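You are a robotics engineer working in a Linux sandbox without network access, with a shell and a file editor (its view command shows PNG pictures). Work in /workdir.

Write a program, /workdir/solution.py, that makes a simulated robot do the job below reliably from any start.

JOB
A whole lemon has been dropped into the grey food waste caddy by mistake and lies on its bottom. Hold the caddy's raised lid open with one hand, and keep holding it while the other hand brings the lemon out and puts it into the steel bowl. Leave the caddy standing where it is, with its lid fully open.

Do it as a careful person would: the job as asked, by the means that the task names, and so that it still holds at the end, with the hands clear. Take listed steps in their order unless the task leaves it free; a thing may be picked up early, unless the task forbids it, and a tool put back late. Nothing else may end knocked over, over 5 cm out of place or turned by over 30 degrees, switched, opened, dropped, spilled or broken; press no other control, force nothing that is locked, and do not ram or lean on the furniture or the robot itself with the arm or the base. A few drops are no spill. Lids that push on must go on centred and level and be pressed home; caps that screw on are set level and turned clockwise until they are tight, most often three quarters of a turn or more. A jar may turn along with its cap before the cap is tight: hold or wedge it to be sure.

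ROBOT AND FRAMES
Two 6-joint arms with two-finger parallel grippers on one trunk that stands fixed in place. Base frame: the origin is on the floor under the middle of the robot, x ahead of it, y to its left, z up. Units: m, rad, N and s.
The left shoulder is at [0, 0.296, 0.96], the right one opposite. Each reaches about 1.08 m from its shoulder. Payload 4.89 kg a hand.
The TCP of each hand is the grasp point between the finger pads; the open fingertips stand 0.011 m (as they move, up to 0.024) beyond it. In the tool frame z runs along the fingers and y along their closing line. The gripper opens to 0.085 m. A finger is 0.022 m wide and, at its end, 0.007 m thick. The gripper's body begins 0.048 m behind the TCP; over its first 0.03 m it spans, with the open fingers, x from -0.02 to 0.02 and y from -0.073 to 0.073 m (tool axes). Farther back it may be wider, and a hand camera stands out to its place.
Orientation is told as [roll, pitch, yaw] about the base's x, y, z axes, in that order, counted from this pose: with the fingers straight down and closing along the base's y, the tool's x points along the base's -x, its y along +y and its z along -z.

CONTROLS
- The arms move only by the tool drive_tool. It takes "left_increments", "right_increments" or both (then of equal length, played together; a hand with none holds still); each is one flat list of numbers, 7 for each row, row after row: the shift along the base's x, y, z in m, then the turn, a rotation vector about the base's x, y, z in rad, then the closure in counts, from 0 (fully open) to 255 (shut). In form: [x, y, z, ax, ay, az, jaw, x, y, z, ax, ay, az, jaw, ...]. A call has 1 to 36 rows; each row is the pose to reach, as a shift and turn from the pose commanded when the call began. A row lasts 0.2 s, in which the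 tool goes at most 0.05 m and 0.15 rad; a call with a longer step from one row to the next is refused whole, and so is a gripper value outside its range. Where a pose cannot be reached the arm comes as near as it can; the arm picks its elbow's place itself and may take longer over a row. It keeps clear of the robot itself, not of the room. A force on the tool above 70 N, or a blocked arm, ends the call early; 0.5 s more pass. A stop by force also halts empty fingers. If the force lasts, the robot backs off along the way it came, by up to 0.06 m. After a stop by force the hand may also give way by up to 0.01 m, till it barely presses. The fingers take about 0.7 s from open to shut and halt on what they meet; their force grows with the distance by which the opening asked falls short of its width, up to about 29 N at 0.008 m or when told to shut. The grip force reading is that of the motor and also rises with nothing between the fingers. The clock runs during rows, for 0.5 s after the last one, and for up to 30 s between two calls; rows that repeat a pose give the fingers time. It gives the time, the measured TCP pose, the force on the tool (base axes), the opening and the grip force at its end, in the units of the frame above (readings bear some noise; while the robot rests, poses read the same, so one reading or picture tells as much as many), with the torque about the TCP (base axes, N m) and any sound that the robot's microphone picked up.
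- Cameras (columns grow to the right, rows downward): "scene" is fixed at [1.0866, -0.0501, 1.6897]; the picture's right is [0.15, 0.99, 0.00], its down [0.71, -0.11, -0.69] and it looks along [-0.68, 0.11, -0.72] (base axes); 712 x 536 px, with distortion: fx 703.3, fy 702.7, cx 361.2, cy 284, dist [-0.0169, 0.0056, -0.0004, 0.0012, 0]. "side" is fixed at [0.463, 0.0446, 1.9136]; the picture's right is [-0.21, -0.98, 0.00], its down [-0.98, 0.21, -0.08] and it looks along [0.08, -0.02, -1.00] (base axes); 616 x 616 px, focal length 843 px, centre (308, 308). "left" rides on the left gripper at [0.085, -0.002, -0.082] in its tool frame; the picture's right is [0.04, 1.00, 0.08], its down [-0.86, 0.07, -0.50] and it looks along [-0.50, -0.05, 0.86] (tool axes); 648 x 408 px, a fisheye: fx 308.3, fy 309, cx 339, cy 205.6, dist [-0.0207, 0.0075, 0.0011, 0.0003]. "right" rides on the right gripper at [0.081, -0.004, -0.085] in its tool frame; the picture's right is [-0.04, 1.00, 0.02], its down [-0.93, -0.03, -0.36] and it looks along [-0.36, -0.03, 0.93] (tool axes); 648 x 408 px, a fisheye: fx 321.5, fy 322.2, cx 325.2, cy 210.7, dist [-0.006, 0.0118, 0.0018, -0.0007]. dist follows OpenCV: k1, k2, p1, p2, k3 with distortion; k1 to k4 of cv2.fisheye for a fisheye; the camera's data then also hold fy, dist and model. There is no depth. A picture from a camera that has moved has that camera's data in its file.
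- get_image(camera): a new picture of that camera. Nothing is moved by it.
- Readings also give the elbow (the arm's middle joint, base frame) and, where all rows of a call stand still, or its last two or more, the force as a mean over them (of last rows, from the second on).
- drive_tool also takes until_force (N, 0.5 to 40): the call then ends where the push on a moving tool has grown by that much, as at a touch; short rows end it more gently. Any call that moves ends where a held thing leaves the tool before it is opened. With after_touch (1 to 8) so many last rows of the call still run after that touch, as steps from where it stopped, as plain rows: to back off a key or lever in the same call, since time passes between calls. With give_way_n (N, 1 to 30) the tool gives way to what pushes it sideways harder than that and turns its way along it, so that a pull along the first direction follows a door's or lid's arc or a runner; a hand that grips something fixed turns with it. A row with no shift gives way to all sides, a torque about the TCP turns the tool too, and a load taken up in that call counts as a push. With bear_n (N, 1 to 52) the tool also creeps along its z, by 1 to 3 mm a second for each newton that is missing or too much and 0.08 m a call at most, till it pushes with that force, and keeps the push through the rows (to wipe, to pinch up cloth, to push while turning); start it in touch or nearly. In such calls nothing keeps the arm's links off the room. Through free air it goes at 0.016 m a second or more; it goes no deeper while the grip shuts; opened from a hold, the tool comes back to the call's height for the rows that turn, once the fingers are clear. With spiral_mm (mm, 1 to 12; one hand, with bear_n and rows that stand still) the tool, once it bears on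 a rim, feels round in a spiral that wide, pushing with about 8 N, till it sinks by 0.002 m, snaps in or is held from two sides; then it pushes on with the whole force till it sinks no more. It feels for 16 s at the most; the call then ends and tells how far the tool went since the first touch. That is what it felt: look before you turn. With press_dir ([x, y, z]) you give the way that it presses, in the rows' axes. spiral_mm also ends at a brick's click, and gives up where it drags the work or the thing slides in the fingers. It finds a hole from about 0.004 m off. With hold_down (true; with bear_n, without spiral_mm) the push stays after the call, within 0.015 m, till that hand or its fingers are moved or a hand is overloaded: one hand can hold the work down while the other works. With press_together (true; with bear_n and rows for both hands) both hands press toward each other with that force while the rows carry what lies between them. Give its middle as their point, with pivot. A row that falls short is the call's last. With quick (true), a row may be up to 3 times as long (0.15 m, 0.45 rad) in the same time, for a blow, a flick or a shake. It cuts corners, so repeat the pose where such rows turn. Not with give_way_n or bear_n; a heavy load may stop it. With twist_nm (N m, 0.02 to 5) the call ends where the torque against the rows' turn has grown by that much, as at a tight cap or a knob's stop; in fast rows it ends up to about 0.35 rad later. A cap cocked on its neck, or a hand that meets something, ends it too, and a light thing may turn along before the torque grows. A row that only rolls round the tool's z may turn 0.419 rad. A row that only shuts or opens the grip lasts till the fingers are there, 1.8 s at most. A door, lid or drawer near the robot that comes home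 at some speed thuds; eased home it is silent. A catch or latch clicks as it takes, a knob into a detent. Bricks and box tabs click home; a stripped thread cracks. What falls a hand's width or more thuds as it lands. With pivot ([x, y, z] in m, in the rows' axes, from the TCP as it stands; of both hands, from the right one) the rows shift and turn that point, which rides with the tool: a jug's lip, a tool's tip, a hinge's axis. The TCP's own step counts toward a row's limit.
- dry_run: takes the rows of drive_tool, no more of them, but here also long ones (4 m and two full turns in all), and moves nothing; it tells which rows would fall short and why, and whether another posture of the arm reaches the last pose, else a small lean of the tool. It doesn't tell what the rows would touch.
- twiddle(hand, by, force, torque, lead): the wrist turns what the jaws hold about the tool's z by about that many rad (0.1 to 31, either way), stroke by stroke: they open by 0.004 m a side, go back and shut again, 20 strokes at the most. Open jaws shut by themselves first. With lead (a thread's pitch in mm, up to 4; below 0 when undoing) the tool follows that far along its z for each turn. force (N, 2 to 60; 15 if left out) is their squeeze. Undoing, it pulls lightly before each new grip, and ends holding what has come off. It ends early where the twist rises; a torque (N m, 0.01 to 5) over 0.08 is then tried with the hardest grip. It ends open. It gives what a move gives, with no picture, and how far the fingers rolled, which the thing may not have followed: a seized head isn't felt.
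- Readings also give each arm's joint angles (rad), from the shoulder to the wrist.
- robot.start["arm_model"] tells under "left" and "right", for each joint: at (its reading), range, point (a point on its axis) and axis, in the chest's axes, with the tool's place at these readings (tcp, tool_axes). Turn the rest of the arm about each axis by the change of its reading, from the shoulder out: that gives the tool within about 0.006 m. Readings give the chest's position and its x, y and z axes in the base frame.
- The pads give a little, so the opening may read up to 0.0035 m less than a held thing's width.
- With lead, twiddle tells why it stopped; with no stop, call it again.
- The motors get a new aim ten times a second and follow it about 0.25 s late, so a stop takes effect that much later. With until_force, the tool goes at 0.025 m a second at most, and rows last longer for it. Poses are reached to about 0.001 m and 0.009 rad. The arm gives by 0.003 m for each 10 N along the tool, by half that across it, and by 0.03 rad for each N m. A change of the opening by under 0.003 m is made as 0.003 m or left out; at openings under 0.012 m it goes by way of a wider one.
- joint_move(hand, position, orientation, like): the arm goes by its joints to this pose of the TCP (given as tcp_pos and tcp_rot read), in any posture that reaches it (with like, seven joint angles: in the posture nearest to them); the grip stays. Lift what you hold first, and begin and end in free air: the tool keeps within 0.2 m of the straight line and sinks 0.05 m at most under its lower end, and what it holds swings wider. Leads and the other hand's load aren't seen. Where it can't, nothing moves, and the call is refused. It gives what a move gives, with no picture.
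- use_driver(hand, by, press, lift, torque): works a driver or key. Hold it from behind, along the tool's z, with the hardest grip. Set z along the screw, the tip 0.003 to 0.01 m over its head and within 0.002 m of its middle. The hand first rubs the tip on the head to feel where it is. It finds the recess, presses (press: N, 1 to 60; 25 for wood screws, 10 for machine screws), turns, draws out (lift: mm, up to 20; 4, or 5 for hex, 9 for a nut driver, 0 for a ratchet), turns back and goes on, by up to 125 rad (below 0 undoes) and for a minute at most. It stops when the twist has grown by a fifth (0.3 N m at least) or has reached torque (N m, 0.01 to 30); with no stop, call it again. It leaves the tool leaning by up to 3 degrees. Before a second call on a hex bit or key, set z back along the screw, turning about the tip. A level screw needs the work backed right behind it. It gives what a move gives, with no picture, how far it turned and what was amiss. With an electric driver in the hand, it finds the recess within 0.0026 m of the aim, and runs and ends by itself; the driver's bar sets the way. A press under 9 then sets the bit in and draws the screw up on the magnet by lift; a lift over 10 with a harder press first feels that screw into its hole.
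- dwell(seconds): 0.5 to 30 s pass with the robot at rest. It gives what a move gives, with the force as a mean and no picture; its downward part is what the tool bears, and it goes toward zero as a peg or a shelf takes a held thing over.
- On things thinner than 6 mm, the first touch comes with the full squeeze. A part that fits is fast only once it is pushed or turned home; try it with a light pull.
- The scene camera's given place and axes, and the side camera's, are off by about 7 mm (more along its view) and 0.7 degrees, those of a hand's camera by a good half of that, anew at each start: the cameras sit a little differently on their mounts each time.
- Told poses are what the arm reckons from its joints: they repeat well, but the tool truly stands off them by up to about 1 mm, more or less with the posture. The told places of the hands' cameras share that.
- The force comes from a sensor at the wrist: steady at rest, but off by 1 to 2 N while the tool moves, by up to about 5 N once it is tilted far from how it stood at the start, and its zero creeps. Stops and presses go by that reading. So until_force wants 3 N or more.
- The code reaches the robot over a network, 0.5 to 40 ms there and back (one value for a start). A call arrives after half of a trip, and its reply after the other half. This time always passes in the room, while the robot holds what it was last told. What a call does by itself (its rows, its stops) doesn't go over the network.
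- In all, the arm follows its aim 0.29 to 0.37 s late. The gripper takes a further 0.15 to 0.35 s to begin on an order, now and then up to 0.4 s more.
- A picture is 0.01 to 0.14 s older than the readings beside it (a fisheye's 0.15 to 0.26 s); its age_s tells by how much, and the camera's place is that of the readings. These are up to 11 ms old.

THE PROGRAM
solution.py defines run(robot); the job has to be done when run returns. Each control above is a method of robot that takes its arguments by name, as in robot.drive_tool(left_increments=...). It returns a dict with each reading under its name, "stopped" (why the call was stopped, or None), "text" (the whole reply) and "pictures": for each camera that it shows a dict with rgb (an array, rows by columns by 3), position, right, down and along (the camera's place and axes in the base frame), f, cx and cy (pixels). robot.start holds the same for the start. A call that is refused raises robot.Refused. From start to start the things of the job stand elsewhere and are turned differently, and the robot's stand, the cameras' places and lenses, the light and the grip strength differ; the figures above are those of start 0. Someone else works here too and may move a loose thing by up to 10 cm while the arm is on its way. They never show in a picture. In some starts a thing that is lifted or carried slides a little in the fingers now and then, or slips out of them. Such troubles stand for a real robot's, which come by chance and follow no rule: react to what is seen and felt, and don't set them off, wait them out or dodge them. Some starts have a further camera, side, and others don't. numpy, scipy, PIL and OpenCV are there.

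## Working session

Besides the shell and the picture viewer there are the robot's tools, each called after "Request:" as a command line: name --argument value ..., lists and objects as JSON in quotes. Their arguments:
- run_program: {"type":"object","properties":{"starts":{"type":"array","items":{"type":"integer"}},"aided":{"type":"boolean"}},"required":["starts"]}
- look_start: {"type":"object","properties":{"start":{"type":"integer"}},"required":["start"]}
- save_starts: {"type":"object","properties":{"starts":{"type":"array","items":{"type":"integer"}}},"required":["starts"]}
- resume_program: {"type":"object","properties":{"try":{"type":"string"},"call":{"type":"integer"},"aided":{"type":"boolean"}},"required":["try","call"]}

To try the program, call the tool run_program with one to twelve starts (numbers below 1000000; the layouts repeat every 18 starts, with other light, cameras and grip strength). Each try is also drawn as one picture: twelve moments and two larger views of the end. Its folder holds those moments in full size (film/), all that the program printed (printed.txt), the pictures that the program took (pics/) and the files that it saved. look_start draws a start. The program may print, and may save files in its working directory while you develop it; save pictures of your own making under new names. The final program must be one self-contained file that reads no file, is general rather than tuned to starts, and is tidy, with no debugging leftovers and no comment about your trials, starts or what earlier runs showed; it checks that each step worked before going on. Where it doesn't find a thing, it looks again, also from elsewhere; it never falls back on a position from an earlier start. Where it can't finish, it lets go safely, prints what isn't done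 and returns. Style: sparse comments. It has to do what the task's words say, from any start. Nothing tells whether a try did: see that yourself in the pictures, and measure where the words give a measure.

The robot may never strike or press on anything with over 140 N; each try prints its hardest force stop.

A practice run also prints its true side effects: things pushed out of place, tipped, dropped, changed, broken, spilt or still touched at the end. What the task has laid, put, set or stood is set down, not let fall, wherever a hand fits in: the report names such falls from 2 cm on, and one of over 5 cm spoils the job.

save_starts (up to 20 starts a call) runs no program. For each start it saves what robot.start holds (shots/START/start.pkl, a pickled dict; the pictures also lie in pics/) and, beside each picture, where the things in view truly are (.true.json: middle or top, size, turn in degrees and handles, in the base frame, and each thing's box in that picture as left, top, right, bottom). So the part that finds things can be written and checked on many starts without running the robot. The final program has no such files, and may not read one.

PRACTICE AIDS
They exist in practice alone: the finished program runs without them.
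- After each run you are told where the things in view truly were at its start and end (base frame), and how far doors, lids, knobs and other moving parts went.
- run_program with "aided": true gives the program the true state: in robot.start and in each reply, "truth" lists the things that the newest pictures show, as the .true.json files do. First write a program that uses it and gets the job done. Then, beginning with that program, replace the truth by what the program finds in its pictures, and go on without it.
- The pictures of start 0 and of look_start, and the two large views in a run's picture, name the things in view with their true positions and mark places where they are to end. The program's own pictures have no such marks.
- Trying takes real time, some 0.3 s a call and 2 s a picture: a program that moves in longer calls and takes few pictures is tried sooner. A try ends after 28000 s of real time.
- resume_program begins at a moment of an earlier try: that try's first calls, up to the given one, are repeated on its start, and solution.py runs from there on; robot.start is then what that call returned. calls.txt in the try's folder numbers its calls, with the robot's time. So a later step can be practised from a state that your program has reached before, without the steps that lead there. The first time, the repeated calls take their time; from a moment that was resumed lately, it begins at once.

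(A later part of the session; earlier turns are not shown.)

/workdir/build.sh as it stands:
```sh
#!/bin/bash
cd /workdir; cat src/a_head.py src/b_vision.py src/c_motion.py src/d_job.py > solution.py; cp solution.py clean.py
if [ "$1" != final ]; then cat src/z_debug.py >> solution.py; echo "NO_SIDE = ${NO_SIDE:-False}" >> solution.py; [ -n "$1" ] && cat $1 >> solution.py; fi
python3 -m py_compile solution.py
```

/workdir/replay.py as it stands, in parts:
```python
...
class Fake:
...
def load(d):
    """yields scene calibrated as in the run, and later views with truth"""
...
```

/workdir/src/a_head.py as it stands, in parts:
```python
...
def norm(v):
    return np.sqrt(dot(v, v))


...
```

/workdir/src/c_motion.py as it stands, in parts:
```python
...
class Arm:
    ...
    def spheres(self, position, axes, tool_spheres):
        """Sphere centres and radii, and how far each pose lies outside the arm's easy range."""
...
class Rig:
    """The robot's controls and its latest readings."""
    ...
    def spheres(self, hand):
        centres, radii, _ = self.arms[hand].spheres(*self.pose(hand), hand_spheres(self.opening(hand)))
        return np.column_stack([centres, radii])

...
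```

View /workdir/runs/007_start5/film.png

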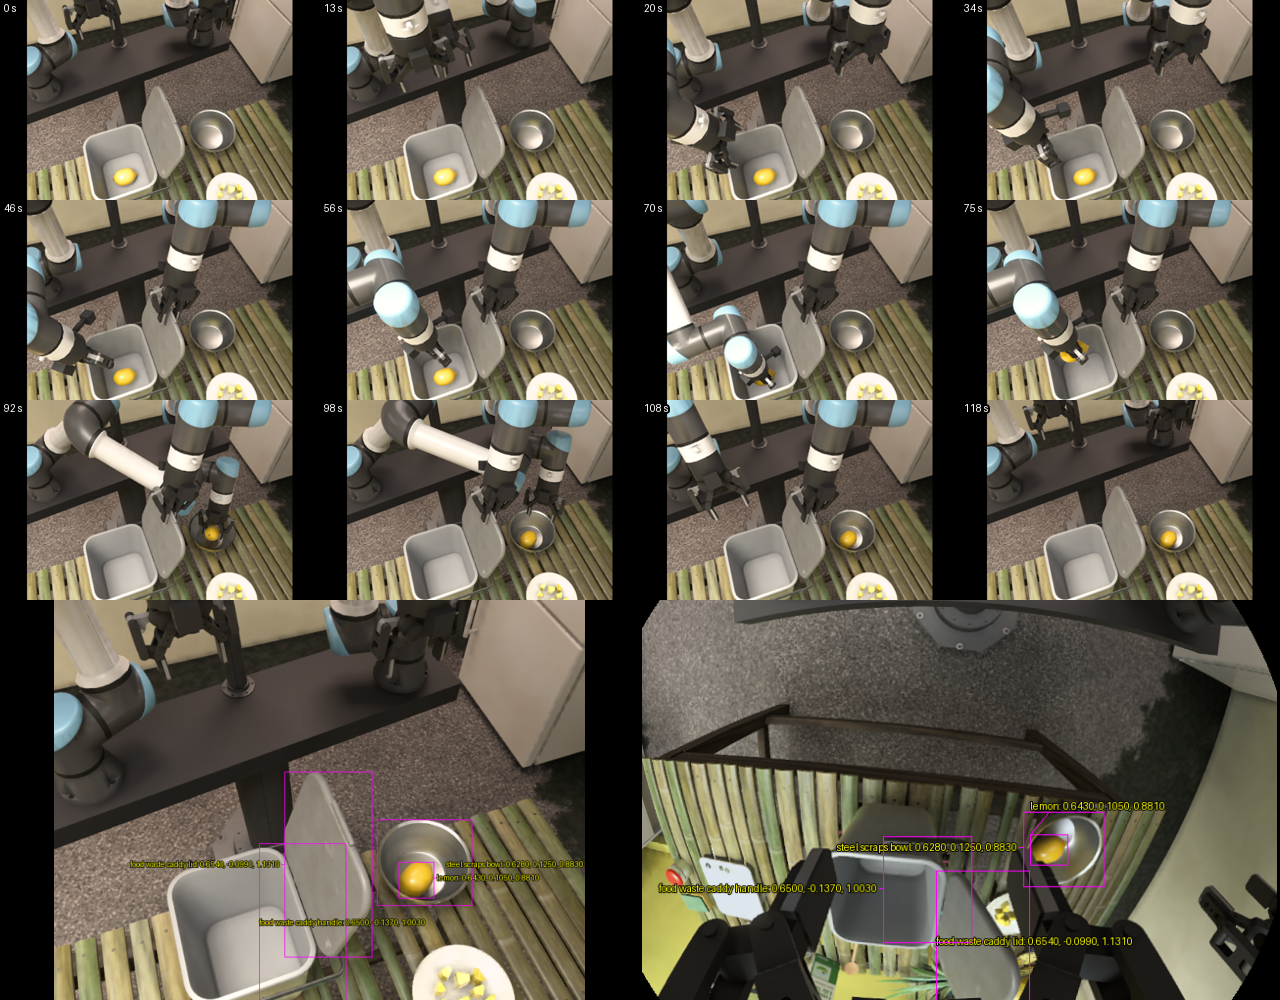

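Request:
run_program --starts '[6,7,8,9,10,11,12,13,14,15,16,17]' --aided true

```text
start 6: the program ran to its end; ended at 143 s after 59 calls; force stops 0; side effects: lemon broken; picture: runs/008_start6/film.png
truly, at the start (base frame, m): food waste caddy lid middle [0.636, -0.087, 1.103], turned to 108.0 degrees (shut 0.0, open 108.0); lemon middle [0.625, -0.211, 0.87], turned -95.0 degrees; steel scraps bowl middle [0.585, 0.098, 0.873], turned -168.0 degrees; food waste caddy handle middle [0.633, -0.122, 0.983], turned to -94.0 degrees (shut -94.0, open 94.0)
truly, at the end (base frame, m): food waste caddy lid middle [0.636, -0.086, 1.103], turned to 108.0 degrees (shut 0.0, open 108.0); lemon middle [0.596, 0.091, 0.87], turned -7.0 degrees; steel scraps bowl middle [0.585, 0.098, 0.873], turned -168.0 degrees; food waste caddy handle middle [0.633, -0.12, 0.983], turned to -94.0 degrees (shut -94.0, open 94.0)
truly, parts that move: food waste caddy lid turns from 0 (shut) to 108 (open) degrees: 108 at the start, 107.4 to 108 on the way, 108 at the end; food waste caddy handle turns from -94 (shut) to 94 (open) degrees: -94 at the start, -94 to -94 on the way, -94 at the end
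Looking again: the lemon has moved

start 7: the program ran to its end; ended at 128 s after 54 calls; force stops 0; side effects: none; picture: runs/008_start7/film.png
truly, at the start (base frame, m): food waste caddy lid middle [0.647, 0.009, 1.14], turned to 108.0 degrees (shut 0.0, open 108.0); lemon middle [0.649, -0.13, 0.875], turned -89.0 degrees; steel scraps bowl middle [0.574, 0.372, 0.878], turned -11.0 degrees; food waste caddy handle middle [0.647, -0.03, 1.006], turned to -94.0 degrees (shut -94.0, open 94.0)
truly, at the end (base frame, m): food waste caddy lid middle [0.647, 0.013, 1.14], turned to 108.0 degrees (shut 0.0, open 108.0); lemon middle [0.581, 0.383, 0.874], turned -110.0 degrees; steel scraps bowl middle [0.574, 0.372, 0.878], turned -11.0 degrees; food waste caddy handle middle [0.647, -0.026, 1.006], turned to -94.0 degrees (shut -94.0, open 94.0)
truly, parts that move: food waste caddy lid turns from 0 (shut) to 108 (open) degrees: 108 at the start, 108 to 108 on the way, 108 at the end; food waste caddy handle turns from -94 (shut) to 94 (open) degrees: -94 at the start, -94 to -94 on the way, -94 at the end

start 8: the program ran to its end; ended at 120 s after 55 calls; force stops 0; side effects: caddy lid is still touched; picture: runs/008_start8/film.png
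truly, at the start (base frame, m): food waste caddy lid middle [0.618, -0.029, 1.104], turned to 108.0 degrees (shut 0.0, open 108.0); lemon middle [0.622, -0.15, 0.876], turned -88.0 degrees; steel scraps bowl middle [0.537, 0.156, 0.88], turned -78.0 degrees; food waste caddy handle middle [0.619, -0.063, 0.987], turned to -94.0 degrees (shut -94.0, open 94.0); food waste caddy middle [0.622, -0.15, 0.931], turned 2.0 degrees
truly, at the end (base frame, m): food waste caddy lid middle [0.618, -0.028, 1.104], turned to 108.0 degrees (shut 0.0, open 108.0); lemon middle [0.56, 0.141, 0.876], turned -152.0 degrees; steel scraps bowl middle [0.538, 0.156, 0.88], turned -78.0 degrees; food waste caddy handle middle [0.619, -0.062, 0.987], turned to -94.0 degrees (shut -94.0, open 94.0); pineapple chunk middle [0.773, 0.197, 0.865], turned 18.0 degrees; pineapple chunk middle [0.785, 0.173, 0.865], turned -70.0 degrees; pineapple chunk middle [0.783, 0.143, 0.863], turned -27.0 degrees; food waste caddy middle [0.623, -0.149, 0.931], turned 2.0 degrees; pineapple chunk middle [0.798, 0.202, 0.864], turned 107.0 degrees; pineapple chunk middle [0.807, 0.225, 0.861], turned -15.0 degrees; fruit plate middle [0.81, 0.18, 0.855], turned -75.0 degrees; pineapple chunk middle [0.81, 0.139, 0.861], turned 22.0 degrees; pineapple chunk middle [0.823, 0.183, 0.86], turned 119.0 degrees; pineapple chunk middle [0.837, 0.147, 0.86], turned -27.0 degrees; pineapple chunk middle [0.845, 0.19, 0.859], turned 56.0 degrees; pineapple chunk middle [0.851, 0.166, 0.862], turned -113.0 degrees
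truly, parts that move: food waste caddy lid turns from 0 (shut) to 108 (open) degrees: 108 at the start, 108 to 108 on the way, 108 at the end; food waste caddy handle turns from -94 (shut) to 94 (open) degrees: -94 at the start, -94 to -94 on the way, -94 at the end
Looking again: the lemon has moved
Stopped: the right hand could not be drawn back
Not done: the lemon is not in the bowl; the lid is not confirmed fully open; the hands are not drawn back

start 9: the program ran to its end; ended at 137 s after 63 calls; force stops 0; side effects: lemon broken; picture: runs/008_start9/film.png
truly, at the start (base frame, m): food waste caddy lid middle [0.651, -0.094, 1.141], turned to 108.0 degrees (shut 0.0, open 108.0); lemon middle [0.637, -0.235, 0.872], turned -96.0 degrees; steel scraps bowl middle [0.663, 0.179, 0.875], turned -62.0 degrees; food waste caddy handle middle [0.647, -0.134, 1.005], turned to -94.0 degrees (shut -94.0, open 94.0); food waste caddy middle [0.637, -0.235, 0.941], turned -6.0 degrees
truly, at the end (base frame, m): food waste caddy lid middle [0.651, -0.092, 1.141], turned to 108.0 degrees (shut 0.0, open 108.0); lemon middle [0.674, 0.181, 0.871], turned -58.0 degrees; steel scraps bowl middle [0.663, 0.179, 0.875], turned -62.0 degrees; food waste caddy handle middle [0.647, -0.132, 1.005], turned to -94.0 degrees (shut -94.0, open 94.0); food waste caddy middle [0.637, -0.233, 0.941], turned -6.0 degrees
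truly, parts that move: food waste caddy lid turns from 0 (shut) to 108 (open) degrees: 108 at the start, 107.3 to 108 on the way, 108 at the end; food waste caddy handle turns from -94 (shut) to 94 (open) degrees: -94 at the start, -94 to -94 on the way, -94 at the end
Looking again: the lemon has moved

start 10: the program ran to its end; ended at 150 s after 63 calls; force stops 0; side effects: none; picture: runs/008_start10/film.png
truly, at the start (base frame, m): food waste caddy lid middle [0.616, -0.133, 1.101], turned to 108.0 degrees (shut 0.0, open 108.0); lemon middle [0.604, -0.257, 0.866], turned -96.0 degrees; steel scraps bowl middle [0.592, 0.238, 0.869], turned 141.0 degrees; food waste caddy handle middle [0.612, -0.168, 0.98], turned to -94.0 degrees (shut -94.0, open 94.0)
truly, at the end (base frame, m): food waste caddy lid middle [0.616, -0.133, 1.101], turned to 108.0 degrees (shut 0.0, open 108.0); lemon middle [0.593, 0.239, 0.866], turned -96.0 degrees; steel scraps bowl middle [0.592, 0.238, 0.869], turned 141.0 degrees; food waste caddy handle middle [0.612, -0.168, 0.98], turned to -94.0 degrees (shut -94.0, open 94.0)
truly, parts that move: food waste caddy lid turns from 0 (shut) to 108 (open) degrees: 108 at the start, 107.8 to 108 on the way, 108 at the end; food waste caddy handle turns from -94 (shut) to 94 (open) degrees: -94 at the start, -94 to -94 on the way, -94 at the end
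Looking again: the lemon has moved

start 11: the program ran to its end; ended at 120 s after 57 calls; force stops 0; side effects: none; picture: runs/008_start11/film.png
truly, at the start (base frame, m): food waste caddy lid middle [0.628, -0.019, 1.113], turned to 108.0 degrees (shut 0.0, open 108.0); lemon middle [0.633, -0.15, 0.863], turned -88.0 degrees; steel scraps bowl middle [0.568, 0.227, 0.867], turned 30.0 degrees; food waste caddy handle middle [0.629, -0.055, 0.986], turned to -94.0 degrees (shut -94.0, open 94.0)
truly, at the end (base frame, m): food waste caddy lid middle [0.627, -0.017, 1.113], turned to 108.0 degrees (shut 0.0, open 108.0); lemon middle [0.575, 0.205, 0.864], turned -50.0 degrees; steel scraps bowl middle [0.569, 0.226, 0.867], turned 30.0 degrees; food waste caddy handle middle [0.629, -0.054, 0.986], turned to -94.0 degrees (shut -94.0, open 94.0)
truly, parts that move: food waste caddy lid turns from 0 (shut) to 108 (open) degrees: 108 at the start, 107.3 to 108 on the way, 108 at the end; food waste caddy handle turns from -94 (shut) to 94 (open) degrees: -94 at the start, -94 to -94 on the way, -94 at the end

start 12: the program ran to its end; ended at 137 s after 66 calls; force stops 0; side effects: none; picture: runs/008_start12/film.png
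truly, at the start (base frame, m): food waste caddy lid middle [0.616, -0.127, 1.134], turned to 108.0 degrees (shut 0.0, open 108.0); lemon middle [0.603, -0.259, 0.882], turned -95.0 degrees; steel scraps bowl middle [0.574, 0.144, 0.885], turned 58.0 degrees; food waste caddy handle middle [0.612, -0.164, 1.006], turned to -94.0 degrees (shut -94.0, open 94.0); food waste caddy middle [0.603, -0.259, 0.945], turned -5.0 degrees
truly, at the end (base frame, m): food waste caddy lid middle [0.616, -0.124, 1.134], turned to 108.0 degrees (shut 0.0, open 108.0); lemon middle [0.582, 0.131, 0.882], turned -68.0 degrees; steel scraps bowl middle [0.574, 0.144, 0.885], turned 58.0 degrees; food waste caddy handle middle [0.612, -0.162, 1.006], turned to -94.0 degrees (shut -94.0, open 94.0); food waste caddy middle [0.603, -0.257, 0.945], turned -6.0 degrees
truly, parts that move: food waste caddy lid turns from 0 (shut) to 108 (open) degrees: 108 at the start, 107.3 to 108 on the way, 108 at the end; food waste caddy handle turns from -94 (shut) to 94 (open) degrees: -94 at the start, -94 to -94 on the way, -94 at the end
Looking again: the lemon has moved

start 13: the program ran to its end; ended at 137 s after 62 calls; force stops 0; side effects: none; picture: runs/008_start13/film.png
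truly, at the start (base frame, m): food waste caddy lid middle [0.591, -0.08, 1.129], turned to 108.0 degrees (shut 0.0, open 108.0); lemon middle [0.587, -0.219, 0.863], turned -91.0 degrees; steel scraps bowl middle [0.593, 0.271, 0.867], turned 64.0 degrees; food waste caddy handle middle [0.59, -0.119, 0.995], turned to -94.0 degrees (shut -94.0, open 94.0); food waste caddy middle [0.587, -0.219, 0.931], turned -1.0 degrees
truly, at the end (base frame, m): food waste caddy lid middle [0.591, -0.079, 1.129], turned to 108.0 degrees (shut 0.0, open 108.0); lemon middle [0.596, 0.261, 0.863], turned -70.0 degrees; steel scraps bowl middle [0.593, 0.271, 0.867], turned 64.0 degrees; food waste caddy handle middle [0.59, -0.118, 0.995], turned to -94.0 degrees (shut -94.0, open 94.0); food waste caddy middle [0.588, -0.218, 0.931], turned -1.0 degrees
truly, parts that move: food waste caddy lid turns from 0 (shut) to 108 (open) degrees: 108 at the start, 107.5 to 108 on the way, 108 at the end; food waste caddy handle turns from -94 (shut) to 94 (open) degrees: -94 at the start, -94 to -94 on the way, -94 at the end
Looking again: the lemon has moved

start 14: the program ran to its end; ended at 134 s after 62 calls; force stops 0; side effects: none; picture: runs/008_start14/film.png
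truly, at the start (base frame, m): food waste caddy lid middle [0.586, -0.043, 1.129], turned to 108.0 degrees (shut 0.0, open 108.0); lemon middle [0.578, -0.179, 0.87], turned -94.0 degrees; steel scraps bowl middle [0.551, 0.314, 0.874], turned -48.0 degrees; food waste caddy handle middle [0.584, -0.081, 0.998], turned to -94.0 degrees (shut -94.0, open 94.0); food waste caddy middle [0.578, -0.179, 0.936], turned -4.0 degrees
truly, at the end (base frame, m): food waste caddy lid middle [0.586, -0.04, 1.129], turned to 108.0 degrees (shut 0.0, open 108.0); lemon middle [0.559, 0.306, 0.87], turned -71.0 degrees; steel scraps bowl middle [0.551, 0.314, 0.874], turned -48.0 degrees; food waste caddy handle middle [0.584, -0.078, 0.998], turned to -94.0 degrees (shut -94.0, open 94.0); food waste caddy middle [0.578, -0.176, 0.936], turned -3.0 degrees
truly, parts that move: food waste caddy lid turns from 0 (shut) to 108 (open) degrees: 108 at the start, 107.3 to 108 on the way, 108 at the end; food waste caddy handle turns from -94 (shut) to 94 (open) degrees: -94 at the start, -94 to -94 on the way, -94 at the end
Looking again: the lemon has moved

start 15: the program ran to its end; ended at 145 s after 71 calls; force stops 0; side effects: none; picture: runs/008_start15/film.png
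truly, at the start (base frame, m): food waste caddy lid middle [0.618, -0.043, 1.107], turned to 108.0 degrees (shut 0.0, open 108.0); lemon middle [0.622, -0.169, 0.869], turned -88.0 degrees; steel scraps bowl middle [0.535, 0.267, 0.872], turned -90.0 degrees; food waste caddy handle middle [0.619, -0.078, 0.985], turned to -94.0 degrees (shut -94.0, open 94.0); food waste caddy middle [0.622, -0.169, 0.928], turned 2.0 degrees
truly, at the end (base frame, m): food waste caddy lid middle [0.618, -0.041, 1.107], turned to 108.0 degrees (shut 0.0, open 108.0); lemon middle [0.536, 0.276, 0.869], turned -70.0 degrees; steel scraps bowl middle [0.535, 0.267, 0.872], turned -90.0 degrees; food waste caddy handle middle [0.619, -0.077, 0.985], turned to -94.0 degrees (shut -94.0, open 94.0); food waste caddy middle [0.621, -0.168, 0.928], turned 2.0 degrees
truly, parts that move: food waste caddy lid turns from 0 (shut) to 108 (open) degrees: 108 at the start, 107.8 to 108 on the way, 108 at the end; food waste caddy handle turns from -94 (shut) to 94 (open) degrees: -94 at the start, -94 to -94 on the way, -94 at the end
Looking again: the lemon has moved

start 16: the program ran to its end; ended at 121 s after 54 calls; force stops 0; side effects: none; picture: runs/008_start16/film.png
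truly, at the start (base frame, m): food waste caddy lid middle [0.62, -0.04, 1.119], turned to 108.0 degrees (shut 0.0, open 108.0); lemon middle [0.619, -0.167, 0.88], turned -91.0 degrees; steel scraps bowl middle [0.58, 0.144, 0.884], turned -23.0 degrees; food waste caddy handle middle [0.62, -0.076, 0.997], turned to -94.0 degrees (shut -94.0, open 94.0); food waste caddy middle [0.619, -0.167, 0.939], turned -1.0 degrees
truly, at the end (base frame, m): food waste caddy lid middle [0.62, -0.039, 1.119], turned to 108.0 degrees (shut 0.0, open 108.0); lemon middle [0.601, 0.131, 0.881], turned -70.0 degrees; steel scraps bowl middle [0.581, 0.143, 0.884], turned -23.0 degrees; food waste caddy handle middle [0.62, -0.075, 0.997], turned to -94.0 degrees (shut -94.0, open 94.0); food waste caddy middle [0.619, -0.166, 0.939], turned -1.0 degrees
truly, parts that move: food waste caddy lid turns from 0 (shut) to 108 (open) degrees: 108 at the start, 107.6 to 108 on the way, 108 at the end; food waste caddy handle turns from -94 (shut) to 94 (open) degrees: -94 at the start, -94 to -94 on the way, -94 at the end

start 17: the program ran to its end; ended at 156 s after 75 calls; force stops 0; side effects: none; picture: runs/008_start17/film.png
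truly, at the start (base frame, m): food waste caddy lid middle [0.634, -0.114, 1.111], turned to 108.0 degrees (shut 0.0, open 108.0); lemon middle [0.62, -0.241, 0.87], turned -96.0 degrees; steel scraps bowl middle [0.602, 0.16, 0.873], turned -117.0 degrees; food waste caddy handle middle [0.63, -0.149, 0.988], turned to -94.0 degrees (shut -94.0, open 94.0)
truly, at the end (base frame, m): food waste caddy lid middle [0.634, -0.112, 1.111], turned to 108.0 degrees (shut 0.0, open 108.0); lemon middle [0.614, 0.15, 0.87], turned -69.0 degrees; steel scraps bowl middle [0.602, 0.16, 0.873], turned -117.0 degrees; food waste caddy handle middle [0.63, -0.148, 0.988], turned to -94.0 degrees (shut -94.0, open 94.0)
truly, parts that move: food waste caddy lid turns from 0 (shut) to 108 (open) degrees: 108 at the start, 107.6 to 108 on the way, 108 at the end; food waste caddy handle turns from -94 (shut) to 94 (open) degrees: -94 at the start, -94 to -94 on the way, -94 at the end
Looking again: the lemon has moved
```

```bash
cd /workdir; python3 summ.py 008
```

```text
008_start6 t 143.2 caddy 2 bowl 0 lid (107.4, 108.0) L-B [11. -7. -3.] | -1,1,3/54.9 -2,2,3/53.2 -1,1,3/53.2 | 24:lemon[-13,-5,0] 48:lemon[6,-1,-1] Looking again: the lemon has moved
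008_start7 t 128.0 caddy 3 bowl 0 lid (108.0, 108.0) L-B [ 7. 11. -4.] | 3,0,0/52.4 3,0,0/52.4 4,1,0/52.0 | 
008_start8 t 120.2 caddy 1 bowl 1 lid (108.0, 108.0) L-B [ 22. -15.  -4.] | -1,2,1/62.1 -2,2,0/62.1 -2,2,0/62.1 | 24:lemon[0,-8,2] 26:lemon[-11,0,-2] 48:lemon[18,-10,-6] Looking again: the lemon has moved
Stopped: the right hand could not be drawn back
Not done: the lemon is not in the bowl; the lid is not confirmed fully open; the hands are not drawn back
008_start9 t 136.6 caddy 2 bowl 0 lid (107.3, 108.0) L-B [11.  2. -4.] | 7,0,1/48.3 7,-1,1/48.3 7,0,0/46.7 | 24:lemon[-1,-7,1] 26:lemon[-11,2,-1] 52:lemon[12,2,-2] Looking again: the lemon has moved
008_start10 t 150.0 caddy 1 bowl 0 lid (107.8, 108.0) L-B [ 1.  1. -3.] | 4,2,2/59.7 4,2,2/59.1 5,1,2/59.1 | 26:lemon[-13,-5,0] Looking again: the lemon has moved
008_start11 t 119.8 caddy 2 bowl 1 lid (107.3, 108.0) L-B [  6. -21.  -3.] | 2,1,-1/55.5 4,1,1/53.2 3,1,-3/52.0 | 43:lemon[9,-19,-3] 44:lemon[-6,-5,0] 
008_start12 t 136.5 caddy 2 bowl 0 lid (107.3, 108.0) L-B [  8. -13.  -3.] | 4,1,1/57.7 5,1,1/57.1 4,1,1/57.1 | 24:lemon[-12,-5,0] 52:lemon[5,-8,-1] Looking again: the lemon has moved
008_start13 t 137.4 caddy 1 bowl 0 lid (107.5, 108.0) L-B [  3. -10.  -4.] | 4,0,-1/52.7 4,-1,-1/52.7 6,-1,-1/52.1 | 23:lemon[-12,-7,1] 48:lemon[3,-8,-2] Looking again: the lemon has moved
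008_start14 t 134.1 caddy 3 bowl 0 lid (107.3, 108.0) L-B [ 8. -8. -4.] | 3,-1,-1/52.4 4,-1,0/52.4 4,0,-1/52.4 | 24:lemon[-13,-5,0] 48:lemon[4,-6,-1] Looking again: the lemon has moved
008_start15 t 144.9 caddy 1 bowl 0 lid (107.8, 108.0) L-B [ 1.  9. -3.] | 4,1,1/57.5 4,1,1/57.1 4,2,1/57.1 | 24:lemon[-7,-5,0] 60:lemon[8,4,-1] Looking again: the lemon has moved
008_start16 t 121.4 caddy 1 bowl 1 lid (107.6, 108.0) L-B [ 20. -12.  -3.] | 5,2,1/60.5 5,2,1/60.5 4,2,1/60.5 | 43:lemon[13,-19,-4] 
008_start17 t 156.0 caddy 2 bowl 0 lid (107.6, 108.0) L-B [ 12. -10.  -3.] | 4,1,2/57.6 7,2,3/54.7 10,1,3/52.4 | 32:lemon[-13,-5,0] 61:lemon[12,-8,-1] Looking again: the lemon has moved
```

```bash
cd /workdir && ls runs/008_start6; cat > /tmp/g.py <<'E'
import pickle,glob,sys,numpy as np
for d in sorted(sum((glob.glob(f'/workdir/runs/{a}_start*') for a in sys.argv[1:]),[]),key=lambda d:int(d.split('start')[1])):
    L=pickle.load(open(d+'/log.pkl','rb'));row=[];lf=0
    for i,(nm,k,r) in enumerate(L):
        if nm=='drive_tool':
            lf=max(lf,r['left_gripper_force'])
            if r['right_gripper_force']>1: row.append(f"{r['right_opening']*1000:.1f}/{r['right_gripper_force']}")
    print(d[-11:],'left',lf,*row)
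E
python3 /tmp/g.py 005 006 007 008; tail -22 runs/008_start8/log.txt | grep -v TRUE | cut -c1-330; python3 - <<'E'
import pickle
L=pickle.load(open('/workdir/runs/008_start9/log.pkl','rb'))
for i,(nm,k,r) in enumerate(L):
    if nm=='drive_tool' and r['right_gripper_force']>1:
        print(i,[t for t in r['truth'] if t['name']=='lemon'])
        last=r
print(last['text'])
E
```

```text
calls.txt
film
film.png
log.pkl
log.txt
pics
printed.txt
solution.py
/005_start0 left 29.3 57.3/28.3 56.4/25.4 52.8/27.6 52.8/27.3 52.5/27.8
/006_start0 left 28.9 62.4/29.0 60.0/27.6
/006_start1 left 38.3 59.1/34.4 58.8/33.5
/006_start2 left 31.1 51.6/28.9 51.6/27.8
/006_start3 left 30.5 51.2/26.4 50.8/25.1
/006_start4 left 33.2 59.6/30.7 59.6/30.0
/006_start5 left 31.4
/007_start5 left 31.1 55.1/28.1 55.1/28.1 52.8/29.5 52.1/27.1 52.1/27.2
/008_start6 left 36.4 54.9/28.4 53.2/30.0 53.2/29.4 53.2/28.9 53.2/29.6
/008_start7 left 29.9 52.4/27.5 52.4/26.5 52.0/24.4 52.0/24.3 52.0/24.8
/008_start8 left 23.6 62.1/22.7 62.1/22.3 62.1/22.0 62.1/22.2 62.1/21.9
/008_start9 left 45.2 48.3/38.3 48.3/37.2 46.7/39.9 46.7/40.1 46.7/40.3 46.7/40.1
008_start10 left 29.0 59.7/26.5 59.1/25.8 59.1/25.9 59.1/25.5 59.1/26.2 59.1/25.8
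008_start11 left 22.9 55.5/22.8 53.2/20.9 52.0/19.3 52.0/18.8 52.4/19.9
008_start12 left 33.4 57.7/32.3 57.1/29.7 57.1/30.1 57.1/30.6 57.1/30.3 57.1/29.9
008_start13 left 36.3 52.7/35.7 52.7/35.8 52.1/32.3 52.1/31.6 52.1/31.7
008_start14 left 27.3 52.4/26.1 52.4/25.7 52.4/25.7 52.4/26.0 52.4/25.6
008_start15 left 37.3 57.5/31.2 57.1/29.7 57.1/29.7 57.1/30.3 57.1/30.3 57.1/29.5 57.1/29.9 57.1/29.6
008_start16 left 23.2 60.5/22.1 60.5/22.4 60.5/21.5 60.5/21.7 60.5/21.0
008_start17 left 38.6 57.6/34.5 54.7/34.1 52.4/34.4 52.4/34.0 52.4/33.7 52.4/34.3
  settle 0.1s -> True bowl [0.5381, 0.156, 0.8433, 0.9963] left:0.93 scene:0.87 side:0.86
  place 1.2s -> (([0.5187, 0.199, 0.9883] R[-9, -24, -24]) ([0.541, 0.1457, 0.8791] R[-9, -24, -24]) 0.0077) 
  route 4.4s -> (([0.4304, -0.0894, 1.1267] R[-4, -19, 34]) ([0.4496, 0.1612, 1.0035] R[-23, -55, -1]) ([0.5187, 0.199, 0.9883] R[-9, -24, -24])) 
42 103.3 right 30 [0.5181, 0.1979, 0.9886] jaw 255.0 0.0621 F [-0.1, -0.3, 2.4] [0.1, -0.2, -0.3] 
  settle 0.1s -> True lemon [0.5198, 0.1962, 0.9854, 3.2875, 0.9997, 0.1812] right:0.69
  settle 0.1s -> True bowl [0.5372, 0.1562, 0.8434, 1.0001] right:0.89 left:0.84
46 109.0 right 17 [0.5365, 0.1546, 0.8971] jaw 255.0 0.0621 F [0.6, 0.0, 2.1] [0.0, 0.1, -0.2] 
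47 111.1 right 13 [0.5397, 0.1503, 0.8818] jaw 255.0 0.0621 F [0.2, -0.2, 2.1] [0.0, -0.3, 1.1] stopped in row 8 (right hand): the force on the tool changed by as much as was asked; the commanded pose now lies on the row's line, as far along as the tool got
48 112.5 right 3 [0.5397, 0.1503, 0.8818] jaw 30.0 0.0757 F [0.2, -0.3, 2.1] [0.4, 0.4, 1.5] 
49 114.7 right 10 [0.5209, 0.1927, 0.9741] jaw 30.0 0.0757 F [-0.2, 0.2, 2.1] [0.3, -0.6, 0.6] 
50 115.5 right 3 [0.521, 0.1926, 0.974] jaw 30.0 0.0757 F [0.2, 0.1, 2.0] [0.4, -0.4, 0.7] 
51 116.3 right 3 [0.521, 0.1926, 0.9741] jaw 30.0 0.0757 F [0.2, 0.7, 2.5] [0.0, -0.2, 0.6] 
52 117.9 right 3 [0.521, 0.1925, 0.9742] jaw 0.0 0.0853 F [-0.4, 0.7, 2.7] [0.0, -0.3, 0.3] 
53 118.7 right 3 [0.521, 0.1925, 0.9742] jaw 0.0 0.0853 F [0.2, 0.2, 2.4] [0.0, -0.3, 0.6] 
54 119.5 right 3 [0.521, 0.1925, 0.9742] jaw 0.0 0.0853 F [-0.5, 0.3, 2.0] [0.1, -0.3, 0.4] 
55 120.2 right 3 [0.521, 0.1925, 0.9742] jaw 0.0 0.0853 F [-0.7, 0.7, 2.5] [0.1, -0.2, 0.4] 
35 [{'name': 'lemon', 'centre': [0.625, -0.236, 0.872], 'size': [0.084, 0.058, 0.057], 'yaw': -90.0, 'tilt': 27, 'foot_top_z': [0.826, 0.918]}]
37 [{'name': 'lemon', 'centre': [0.623, -0.237, 1.104], 'size': [0.084, 0.058, 0.057], 'yaw': -90.0, 'tilt': 26, 'foot_top_z': [1.059, 1.149]}]
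42 [{'name': 'lemon', 'centre': [0.635, 0.193, 0.979], 'size': [0.084, 0.058, 0.057], 'yaw': -48.0, 'tilt': 26, 'foot_top_z': [0.932, 1.026]}]
46 [{'name': 'lemon', 'centre': [0.639, 0.198, 0.979], 'size': [0.084, 0.058, 0.057], 'yaw': -49.0, 'tilt': 26, 'foot_top_z': [0.932, 1.026]}]
50 [{'name': 'lemon', 'centre': [0.659, 0.18, 0.886], 'size': [0.084, 0.058, 0.057], 'yaw': -49.0, 'tilt': 25, 'foot_top_z': [0.839, 0.932]}]
51 [{'name': 'lemon', 'centre': [0.662, 0.179, 0.873], 'size': [0.084, 0.058, 0.057], 'yaw': -49.0, 'tilt': 25, 'foot_top_z': [0.827, 0.92]}]
time_s: 111.5
left_tcp_pos: [0.6542, -0.0669, 1.2253]
left_tcp_rot: [-0.319, -0.243, -0.018]
left_wrist_force: [-1.4, 0.7, 0.8]
left_wrist_torque: [0.02, -0.1, -0.01]
left_opening: 0.0129
left_gripper_force: 44.4
left_joint angles: [0.45, 0.452, 0.0, 0.937, 1.74, 1.381, 0.428]
left_elbow: [0.2238, 0.333, 1.3419]
right_tcp_pos: [0.6658, 0.1745, 0.8772]
right_tcp_rot: [0.005, -0.422, -0.876]
right_wrist_force: [0.9, 0.3, 2.0]
right_wrist_torque: [0.03, 0.16, -0.01]
right_opening: 0.0467
right_gripper_force: 40.1
right_joint angles: [0.735, 1.04, 0.0, 0.728, 1.754, 1.993, 1.613]
right_elbow: [0.3271, -0.1689, 1.175]
right joints allow a turn about the tool's z of: [1.396, -4.538]
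chest position: [-0.0001, 0.0, 0.9599]
chest axes: [[1.0, 0.0, 0.0], [0.0, 1.0, 0.0], [0.0, 0.0, 1.0]]
stopped in row 8 (right hand): the force on the tool changed by as much as was asked; the commanded pose now lies on the row's line, as far along as the tool got
```

```bash
cd /workdir && grep -n "jaw 255" runs/008_start{6,9}/log.txt | grep right | cut -c1-100 | sed -n '1p;6p'; sed -n 30,36p runs/008_start6/calls.txt | cut -c1-100; cat > /tmp/e1.py <<'E'
def run(robot):
    r=robot.drive_tool(right_increments=[0,0,0,0,0,0,255]*3); print(r['right_opening'],r['right_gripper_force'])
    r=robot.drive_tool(right_increments=[0,0,0,0,0,0,0]*3)
E
./build.sh /tmp/e1.py
```

```text
runs/008_start6/log.txt:60:35 90.2 right 3 [0.6115, -0.2173, 0.8729] jaw 255.0 0.0549 F [-1.5, -0.4,
runs/008_start9/log.txt:64:35 84.8 right 3 [0.625, -0.2432, 0.8721] jaw 255.0 0.0483 F [-0.3, 1.8, 3
30 76.0 s get_image
31 84.0 s drive_tool
32 84.0 s get_image
33 87.5 s drive_tool
34 87.5 s get_image
35 90.2 s drive_tool
36 90.2 s get_image
```

Request:
resume_program --try "008_start6" --call 34 --aided true

```text
start 6: the program ran to its end; ended at 92 s after 2 calls; force stops 0; side effects: lemon broken; caddy lid is still touched; picture: runs/009_start6/film.png
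truly, at the start (base frame, m): food waste caddy lid middle [0.636, -0.087, 1.103], turned to 108.0 degrees (shut 0.0, open 108.0); lemon middle [0.625, -0.211, 0.87], turned -95.0 degrees; steel scraps bowl middle [0.585, 0.098, 0.873], turned -168.0 degrees; food waste caddy handle middle [0.633, -0.122, 0.983], turned to -94.0 degrees (shut -94.0, open 94.0)
truly, at the end (base frame, m): food waste caddy lid middle [0.636, -0.087, 1.103], turned to 107.4 degrees (shut 0.0, open 108.0); lemon middle [0.61, -0.216, 0.87], turned -91.0 degrees; steel scraps bowl middle [0.585, 0.098, 0.873], turned -168.0 degrees; food waste caddy middle [0.625, -0.209, 0.927], turned -5.0 degrees; food waste caddy handle middle [0.633, -0.12, 0.983], turned to -94.0 degrees (shut -94.0, open 94.0); ice lolly mould middle [0.804, -0.21, 0.886], turned -95.0 degrees; ice lolly mould middle [0.809, -0.15, 0.886], turned -95.0 degrees; lolly mould stand middle [0.832, -0.152, 0.861], turned -95.0 degrees; ice lolly mould middle [0.85, -0.214, 0.886], turned -95.0 degrees; ice lolly mould middle [0.813, -0.091, 0.886], turned -95.0 degrees; ice lolly mould middle [0.854, -0.154, 0.886], turned -95.0 degrees; ice lolly mould middle [0.859, -0.094, 0.886], turned -95.0 degrees; pineapple chunk middle [0.791, 0.068, 0.857], turned -38.0 degrees; measuring jug middle [0.784, -0.509, 0.91], turned -152.0 degrees; pineapple chunk middle [0.817, 0.058, 0.854], turned 10.0 degrees; pineapple chunk middle [0.845, 0.06, 0.854], turned -39.0 degrees
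truly, parts that move: food waste caddy lid turns from 0 (shut) to 108 (open) degrees: 108 at the start, 107.4 to 108 on the way, 107.4 at the end; food waste caddy handle turns from -94 (shut) to 94 (open) degrees: -94 at the start, -94 to -94 on the way, -94 at the end
0.0553 28.3
```

Request:
resume_program --try "008_start9" --call 34 --aided true

```text
start 9: the program ran to its end; ended at 87 s after 2 calls; force stops 0; side effects: lemon broken; caddy lid is still touched; picture: runs/010_start9/film.png
truly, at the start (base frame, m): food waste caddy lid middle [0.651, -0.094, 1.141], turned to 108.0 degrees (shut 0.0, open 108.0); lemon middle [0.637, -0.235, 0.872], turned -96.0 degrees; steel scraps bowl middle [0.663, 0.179, 0.875], turned -62.0 degrees; food waste caddy handle middle [0.647, -0.134, 1.005], turned to -94.0 degrees (shut -94.0, open 94.0); food waste caddy middle [0.637, -0.235, 0.941], turned -6.0 degrees
truly, at the end (base frame, m): food waste caddy lid middle [0.651, -0.094, 1.141], turned to 107.4 degrees (shut 0.0, open 108.0); lemon middle [0.624, -0.236, 0.872], turned -90.0 degrees; steel scraps bowl middle [0.663, 0.179, 0.875], turned -62.0 degrees; food waste caddy middle [0.638, -0.233, 0.941], turned -6.0 degrees; food waste caddy handle middle [0.648, -0.132, 1.005], turned to -94.0 degrees (shut -94.0, open 94.0); ice lolly mould middle [0.825, -0.238, 0.887], turned -96.0 degrees; ice lolly mould middle [0.831, -0.179, 0.887], turned -96.0 degrees; lolly stick middle [0.824, -0.322, 0.843], turned -96.0 degrees; lolly stick middle [0.825, -0.337, 0.843], turned -95.0 degrees; lolly stick middle [0.82, -0.351, 0.843], turned -97.0 degrees; small dish middle [0.821, -0.359, 0.843], turned -96.0 degrees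; lolly stick middle [0.819, -0.366, 0.843], turned -95.0 degrees; lolly mould stand middle [0.853, -0.181, 0.862], turned -96.0 degrees; lolly stick middle [0.82, -0.381, 0.843], turned -97.0 degrees; ice lolly mould middle [0.837, -0.119, 0.887], turned -96.0 degrees; ice lolly mould middle [0.87, -0.243, 0.887], turned -96.0 degrees
truly, parts that move: food waste caddy lid turns from 0 (shut) to 108 (open) degrees: 108 at the start, 107.4 to 108 on the way, 107.4 at the end; food waste caddy handle turns from -94 (shut) to 94 (open) degrees: -94 at the start, -94 to -94 on the way, -94 at the end
0.0481 39.7
```

```bash
cd /workdir && cat > /tmp/e1.py <<'E'
def run(robot):
    def j(c,dz=0,n=3):
        r=robot.drive_tool(right_increments=sum(([0,0,dz*(k+1)/n,0,0,0,c] for k in range(n)),[]))
        l=[(t['centre'],t['yaw'],t['tilt']) for t in r['truth'] if t['name']=='lemon']
        print(r['time_s'],c,round(85*(1-c/255),1),r['right_opening'],r['right_gripper_force'],r['right_wrist_force'][2],*l,r['stopped'] or ''); return r
    c=45
    while True:
        r=j(c)
        if r['right_gripper_force']>7 : break
        c+=10
    j(c,.02); j(c,0,10); j(c,-.02)
    j(0)
E
./build.sh /tmp/e1.py
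```

```text
(no output)
```

Request:
resume_program --try "008_start6" --call 34 --aided true

```text
start 6: the program ran to its end; ended at 101 s after 8 calls; force stops 0; side effects: caddy lid is still touched; picture: runs/011_start6/film.png
truly, at the start (base frame, m): food waste caddy lid middle [0.636, -0.087, 1.103], turned to 108.0 degrees (shut 0.0, open 108.0); lemon middle [0.625, -0.211, 0.87], turned -95.0 degrees; steel scraps bowl middle [0.585, 0.098, 0.873], turned -168.0 degrees; food waste caddy handle middle [0.633, -0.122, 0.983], turned to -94.0 degrees (shut -94.0, open 94.0)
truly, at the end (base frame, m): food waste caddy lid middle [0.636, -0.087, 1.103], turned to 107.4 degrees (shut 0.0, open 108.0); lemon middle [0.61, -0.216, 0.87], turned -90.0 degrees; steel scraps bowl middle [0.585, 0.098, 0.873], turned -168.0 degrees; food waste caddy middle [0.625, -0.209, 0.927], turned -5.0 degrees; food waste caddy handle middle [0.633, -0.121, 0.983], turned to -94.0 degrees (shut -94.0, open 94.0); ice lolly mould middle [0.804, -0.21, 0.886], turned -95.0 degrees; ice lolly mould middle [0.809, -0.15, 0.886], turned -95.0 degrees; lolly mould stand middle [0.832, -0.152, 0.861], turned -95.0 degrees; ice lolly mould middle [0.85, -0.214, 0.886], turned -95.0 degrees; ice lolly mould middle [0.813, -0.091, 0.886], turned -95.0 degrees; ice lolly mould middle [0.854, -0.154, 0.886], turned -95.0 degrees; ice lolly mould middle [0.859, -0.094, 0.886], turned -95.0 degrees; pineapple chunk middle [0.791, 0.068, 0.857], turned -38.0 degrees; measuring jug middle [0.784, -0.509, 0.91], turned -152.0 degrees; pineapple chunk middle [0.817, 0.058, 0.854], turned 10.0 degrees; pineapple chunk middle [0.845, 0.06, 0.854], turned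 -39.0 degrees
truly, parts that move: food waste caddy lid turns from 0 (shut) to 108 (open) degrees: 108 at the start, 107.4 to 108 on the way, 107.4 at the end; food waste caddy handle turns from -94 (shut) to 94 (open) degrees: -94 at the start, -94 to -94 on the way, -94 at the end
89.2 45 70.0 0.07 0.0 0.1 ([0.61, -0.215, 0.87], -89.0, 27) 
90.5 55 66.7 0.0672 0.1 0.0 ([0.61, -0.215, 0.87], -90.0, 27) 
91.8 65 63.3 0.0644 3.7 1.0 ([0.611, -0.216, 0.87], -90.0, 27) 
93.5 75 60.0 0.0633 7.8 1.6 ([0.611, -0.216, 0.87], -90.0, 27) 
94.8 75 60.0 0.0633 8.1 -1.3 ([0.61, -0.216, 0.889], -90.0, 27) 
97.5 75 60.0 0.0626 8.8 -1.4 ([0.61, -0.216, 0.889], -90.0, 27) 
98.8 75 60.0 0.0626 7.9 1.9 ([0.61, -0.216, 0.87], -90.0, 27) 
100.5 0 85.0 0.0851 0.1 0.6 ([0.61, -0.216, 0.87], -90.0, 27)
```

Request:
resume_program --try "008_start9" --call 34 --aided true

```text
start 9: the program ran to its end; ended at 100 s after 11 calls; force stops 0; side effects: caddy lid is still touched; picture: runs/012_start9/film.png
truly, at the start (base frame, m): food waste caddy lid middle [0.651, -0.094, 1.141], turned to 108.0 degrees (shut 0.0, open 108.0); lemon middle [0.637, -0.235, 0.872], turned -96.0 degrees; steel scraps bowl middle [0.663, 0.179, 0.875], turned -62.0 degrees; food waste caddy handle middle [0.647, -0.134, 1.005], turned to -94.0 degrees (shut -94.0, open 94.0); food waste caddy middle [0.637, -0.235, 0.941], turned -6.0 degrees
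truly, at the end (base frame, m): food waste caddy lid middle [0.651, -0.094, 1.141], turned to 107.5 degrees (shut 0.0, open 108.0); lemon middle [0.624, -0.235, 0.872], turned -90.0 degrees; steel scraps bowl middle [0.663, 0.179, 0.875], turned -62.0 degrees; food waste caddy middle [0.637, -0.234, 0.941], turned -6.0 degrees; food waste caddy handle middle [0.648, -0.133, 1.005], turned to -94.0 degrees (shut -94.0, open 94.0); ice lolly mould middle [0.825, -0.238, 0.887], turned -96.0 degrees; ice lolly mould middle [0.831, -0.179, 0.887], turned -96.0 degrees; lolly stick middle [0.824, -0.322, 0.843], turned -96.0 degrees; lolly stick middle [0.825, -0.337, 0.843], turned -95.0 degrees; lolly stick middle [0.82, -0.351, 0.843], turned -97.0 degrees; small dish middle [0.821, -0.359, 0.843], turned -96.0 degrees; lolly stick middle [0.819, -0.366, 0.843], turned -95.0 degrees; lolly mould stand middle [0.853, -0.181, 0.862], turned -96.0 degrees; lolly stick middle [0.82, -0.381, 0.843], turned -97.0 degrees; ice lolly mould middle [0.837, -0.119, 0.887], turned -96.0 degrees; ice lolly mould middle [0.87, -0.243, 0.887], turned -96.0 degrees
truly, parts that move: food waste caddy lid turns from 0 (shut) to 108 (open) degrees: 108 at the start, 107.4 to 108 on the way, 107.5 at the end; food waste caddy handle turns from -94 (shut) to 94 (open) degrees: -94 at the start, -94 to -94 on the way, -94 at the end
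84.5 45 70.0 0.0704 0.1 1.1 ([0.624, -0.236, 0.872], -90.0, 27) 
85.8 55 66.7 0.0672 0.0 1.3 ([0.624, -0.236, 0.872], -90.0, 27) 
87.1 65 63.3 0.0633 0.1 1.1 ([0.624, -0.236, 0.872], -90.0, 27) 
88.4 75 60.0 0.0605 0.0 1.1 ([0.624, -0.236, 0.872], -90.0, 27) 
89.7 85 56.7 0.0573 0.1 1.0 ([0.624, -0.235, 0.872], -90.0, 27) 
91.0 95 53.3 0.0547 5.2 2.3 ([0.624, -0.235, 0.872], -90.0, 27) 
92.7 105 50.0 0.0536 14.2 4.0 ([0.624, -0.235, 0.872], -90.0, 27) 
94.0 105 50.0 0.0536 13.7 -0.8 ([0.624, -0.235, 0.89], -90.0, 27) 
96.7 105 50.0 0.0536 14.0 -0.9 ([0.624, -0.235, 0.89], -90.0, 27) 
98.0 105 50.0 0.0536 14.3 1.5 ([0.624, -0.235, 0.872], -90.0, 27) 
99.7 0 85.0 0.0851 0.1 0.8 ([0.624, -0.235, 0.872], -90.0, 27)
```

```bash
cd /workdir && cat > /tmp/c3.py <<'E'
import sys; sys.path.insert(0,'/workdir')
from replay import *
np.set_printoptions(precision=3,suppress=True,linewidth=170)
L=pickle.load(open('/workdir/runs/008_start8/log.pkl','rb'))
rig=S.Rig(Fake(L[0][2]))
for i in (42,46,49,50):
    r=L[i][2];rig.reading=r
    a,b=rig.spheres('right'),rig.spheres('left');d=np.linalg.norm(a[:,None,:3]-b[None,:,:3],axis=2)-a[:,None,3]-b[None,:,3]
    k=np.unravel_index(d.argmin(),d.shape)
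    print(i,r['right_joint angles'],r['right_tcp_rot'],d.min().round(4),k,a[k[0]],b[k[1]],r['text'].split('chest axes')[1].split('\n')[1:])
print(r['left_joint angles'])
import collections
C=collections.Counter()
for d in glob.glob('/workdir/runs/008_start*'):
    L=pickle.load(open(d+'/log.pkl','rb'));rig=S.Rig(Fake(L[0][2]));m=(9,)
    for i,(nm,k,r) in enumerate(L):
        if nm=='drive_tool':
            for t in r['text'].split('chest axes')[1].split('\n')[1:]:
                if 'changed by as much' not in t: print(d[-7:],i,t[:200])
            rig.reading=r;a,b=rig.spheres('right'),rig.spheres('left');dd=np.linalg.norm(a[:,None,:3]-b[None,:,:3],axis=2)-a[:,None,3]-b[None,:,3]
            m=min(m,(round(float(dd.min()),3),i,*map(int,np.unravel_index(dd.argmin(),dd.shape))))
    print(d[-7:],m,end='; ')
E
python3 /tmp/c3.py; sed -i "s/>7 : break/>23 : break/" /tmp/e1.py; ./build.sh /tmp/e1.py
```

```text
42 [0.895, 0.752, 0.0, 0.97, 1.679, 2.019, 1.353] [-0.15, -0.426, -0.415] 0.0265 (np.int64(18), np.int64(48)) [0.455 0.083 1.217 0.05 ] [0.499 0.028 1.246 0.   ] []
46 [0.84, 0.75, 0.0, 1.222, 1.951, 2.021, 1.302] [-0.15, -0.426, -0.424] 0.0596 (np.int64(17), np.int64(46)) [0.441 0.015 1.148 0.05 ] [0.513 0.023 1.23  0.   ] []
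49 [0.885, 0.754, 0.0, 1.002, 1.71, 2.011, 1.353] [-0.152, -0.417, -0.424] 0.0261 (np.int64(17), np.int64(48)) [0.434 0.049 1.212 0.05 ] [0.499 0.028 1.246 0.   ] []
50 [0.885, 0.754, 0.0, 1.002, 1.71, 2.011, 1.351] [-0.152, -0.417, -0.424] 0.026 (np.int64(17), np.int64(48)) [0.434 0.048 1.212 0.05 ] [0.499 0.028 1.246 0.   ] []
[0.396, 0.255, 0.0, 1.335, 1.958, 1.398, 0.506]
_start8 (0.026, 42, 18, 48); start10 (0.031, 46, 15, 48); start16 (0.033, 37, 20, 46); _start7 (0.05, 37, 20, 41); _start6 (0.029, 42, 18, 48); start17 (0.028, 51, 16, 48); start13 (0.043, 42, 15, 46); start12 (0.027, 42, 16, 48); start11 (0.029, 37, 17, 48); start15 (0.03, 42, 16, 48); start14 (0.049, 42, 15, 48); _start9 (0.051, 46, 20, 41); 
```

Request:
resume_program --try "008_start6" --call 34 --aided true

```text
start 6: the program ran to its end; ended at 109 s after 12 calls; force stops 0; side effects: lemon broken; caddy lid is still touched; picture: runs/013_start6/film.png
truly, at the start (base frame, m): food waste caddy lid middle [0.636, -0.087, 1.103], turned to 108.0 degrees (shut 0.0, open 108.0); lemon middle [0.625, -0.211, 0.87], turned -95.0 degrees; steel scraps bowl middle [0.585, 0.098, 0.873], turned -168.0 degrees; food waste caddy handle middle [0.633, -0.122, 0.983], turned to -94.0 degrees (shut -94.0, open 94.0)
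truly, at the end (base frame, m): food waste caddy lid middle [0.636, -0.087, 1.103], turned to 107.4 degrees (shut 0.0, open 108.0); lemon middle [0.61, -0.216, 0.87], turned -91.0 degrees; steel scraps bowl middle [0.585, 0.098, 0.873], turned -168.0 degrees; food waste caddy middle [0.625, -0.209, 0.927], turned -5.0 degrees; food waste caddy handle middle [0.634, -0.12, 0.983], turned to -94.0 degrees (shut -94.0, open 94.0); ice lolly mould middle [0.804, -0.21, 0.886], turned -95.0 degrees; ice lolly mould middle [0.809, -0.15, 0.886], turned -95.0 degrees; lolly mould stand middle [0.832, -0.152, 0.861], turned -95.0 degrees; ice lolly mould middle [0.85, -0.214, 0.886], turned -95.0 degrees; ice lolly mould middle [0.813, -0.091, 0.886], turned -95.0 degrees; ice lolly mould middle [0.854, -0.154, 0.886], turned -95.0 degrees; ice lolly mould middle [0.859, -0.094, 0.886], turned -95.0 degrees; pineapple chunk middle [0.791, 0.068, 0.857], turned -38.0 degrees; measuring jug middle [0.784, -0.509, 0.91], turned -152.0 degrees; pineapple chunk middle [0.817, 0.058, 0.854], turned 10.0 degrees; pineapple chunk middle [0.845, 0.06, 0.854], turned -39.0 degrees
truly, parts that move: food waste caddy lid turns from 0 (shut) to 108 (open) degrees: 108 at the start, 107.4 to 108 on the way, 107.4 at the end; food waste caddy handle turns from -94 (shut) to 94 (open) degrees: -94 at the start, -94 to -94 on the way, -94 at the end
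89.2 45 70.0 0.07 0.0 0.1 ([0.61, -0.215, 0.87], -89.0, 27) 
90.5 55 66.7 0.0672 0.1 0.0 ([0.61, -0.215, 0.87], -90.0, 27) 
91.8 65 63.3 0.0644 3.7 1.0 ([0.611, -0.216, 0.87], -90.0, 27) 
93.5 75 60.0 0.0633 7.8 1.6 ([0.611, -0.216, 0.87], -90.0, 27) 
95.0 85 56.7 0.0619 16.5 3.3 ([0.611, -0.216, 0.87], -90.0, 27) 
97.4 95 53.3 0.0605 20.5 3.3 ([0.611, -0.216, 0.87], -90.0, 27) 
99.8 105 50.0 0.0581 21.6 4.9 ([0.611, -0.216, 0.87], -91.0, 27) 
101.1 115 46.7 0.056 27.8 6.1 ([0.611, -0.216, 0.87], -91.0, 27) 
102.4 115 46.7 0.0556 26.8 -2.4 ([0.61, -0.216, 0.888], -91.0, 27) 
105.1 115 46.7 0.0556 26.5 -2.2 ([0.61, -0.216, 0.888], -91.0, 27) 
106.4 115 46.7 0.0556 26.9 5.5 ([0.611, -0.216, 0.87], -91.0, 26) 
108.9 0 85.0 0.0851 0.1 0.7 ([0.61, -0.216, 0.87], -91.0, 27)
```

```bash
cd /workdir && sed -i "s/>23 : break/>21 : break/; s/print(r\['time_s'\]/r['right_gripper_force']>12 and print(r['time_s']/" /tmp/e1.py; ./build.sh /tmp/e1.py
```

```text
(no output)
```

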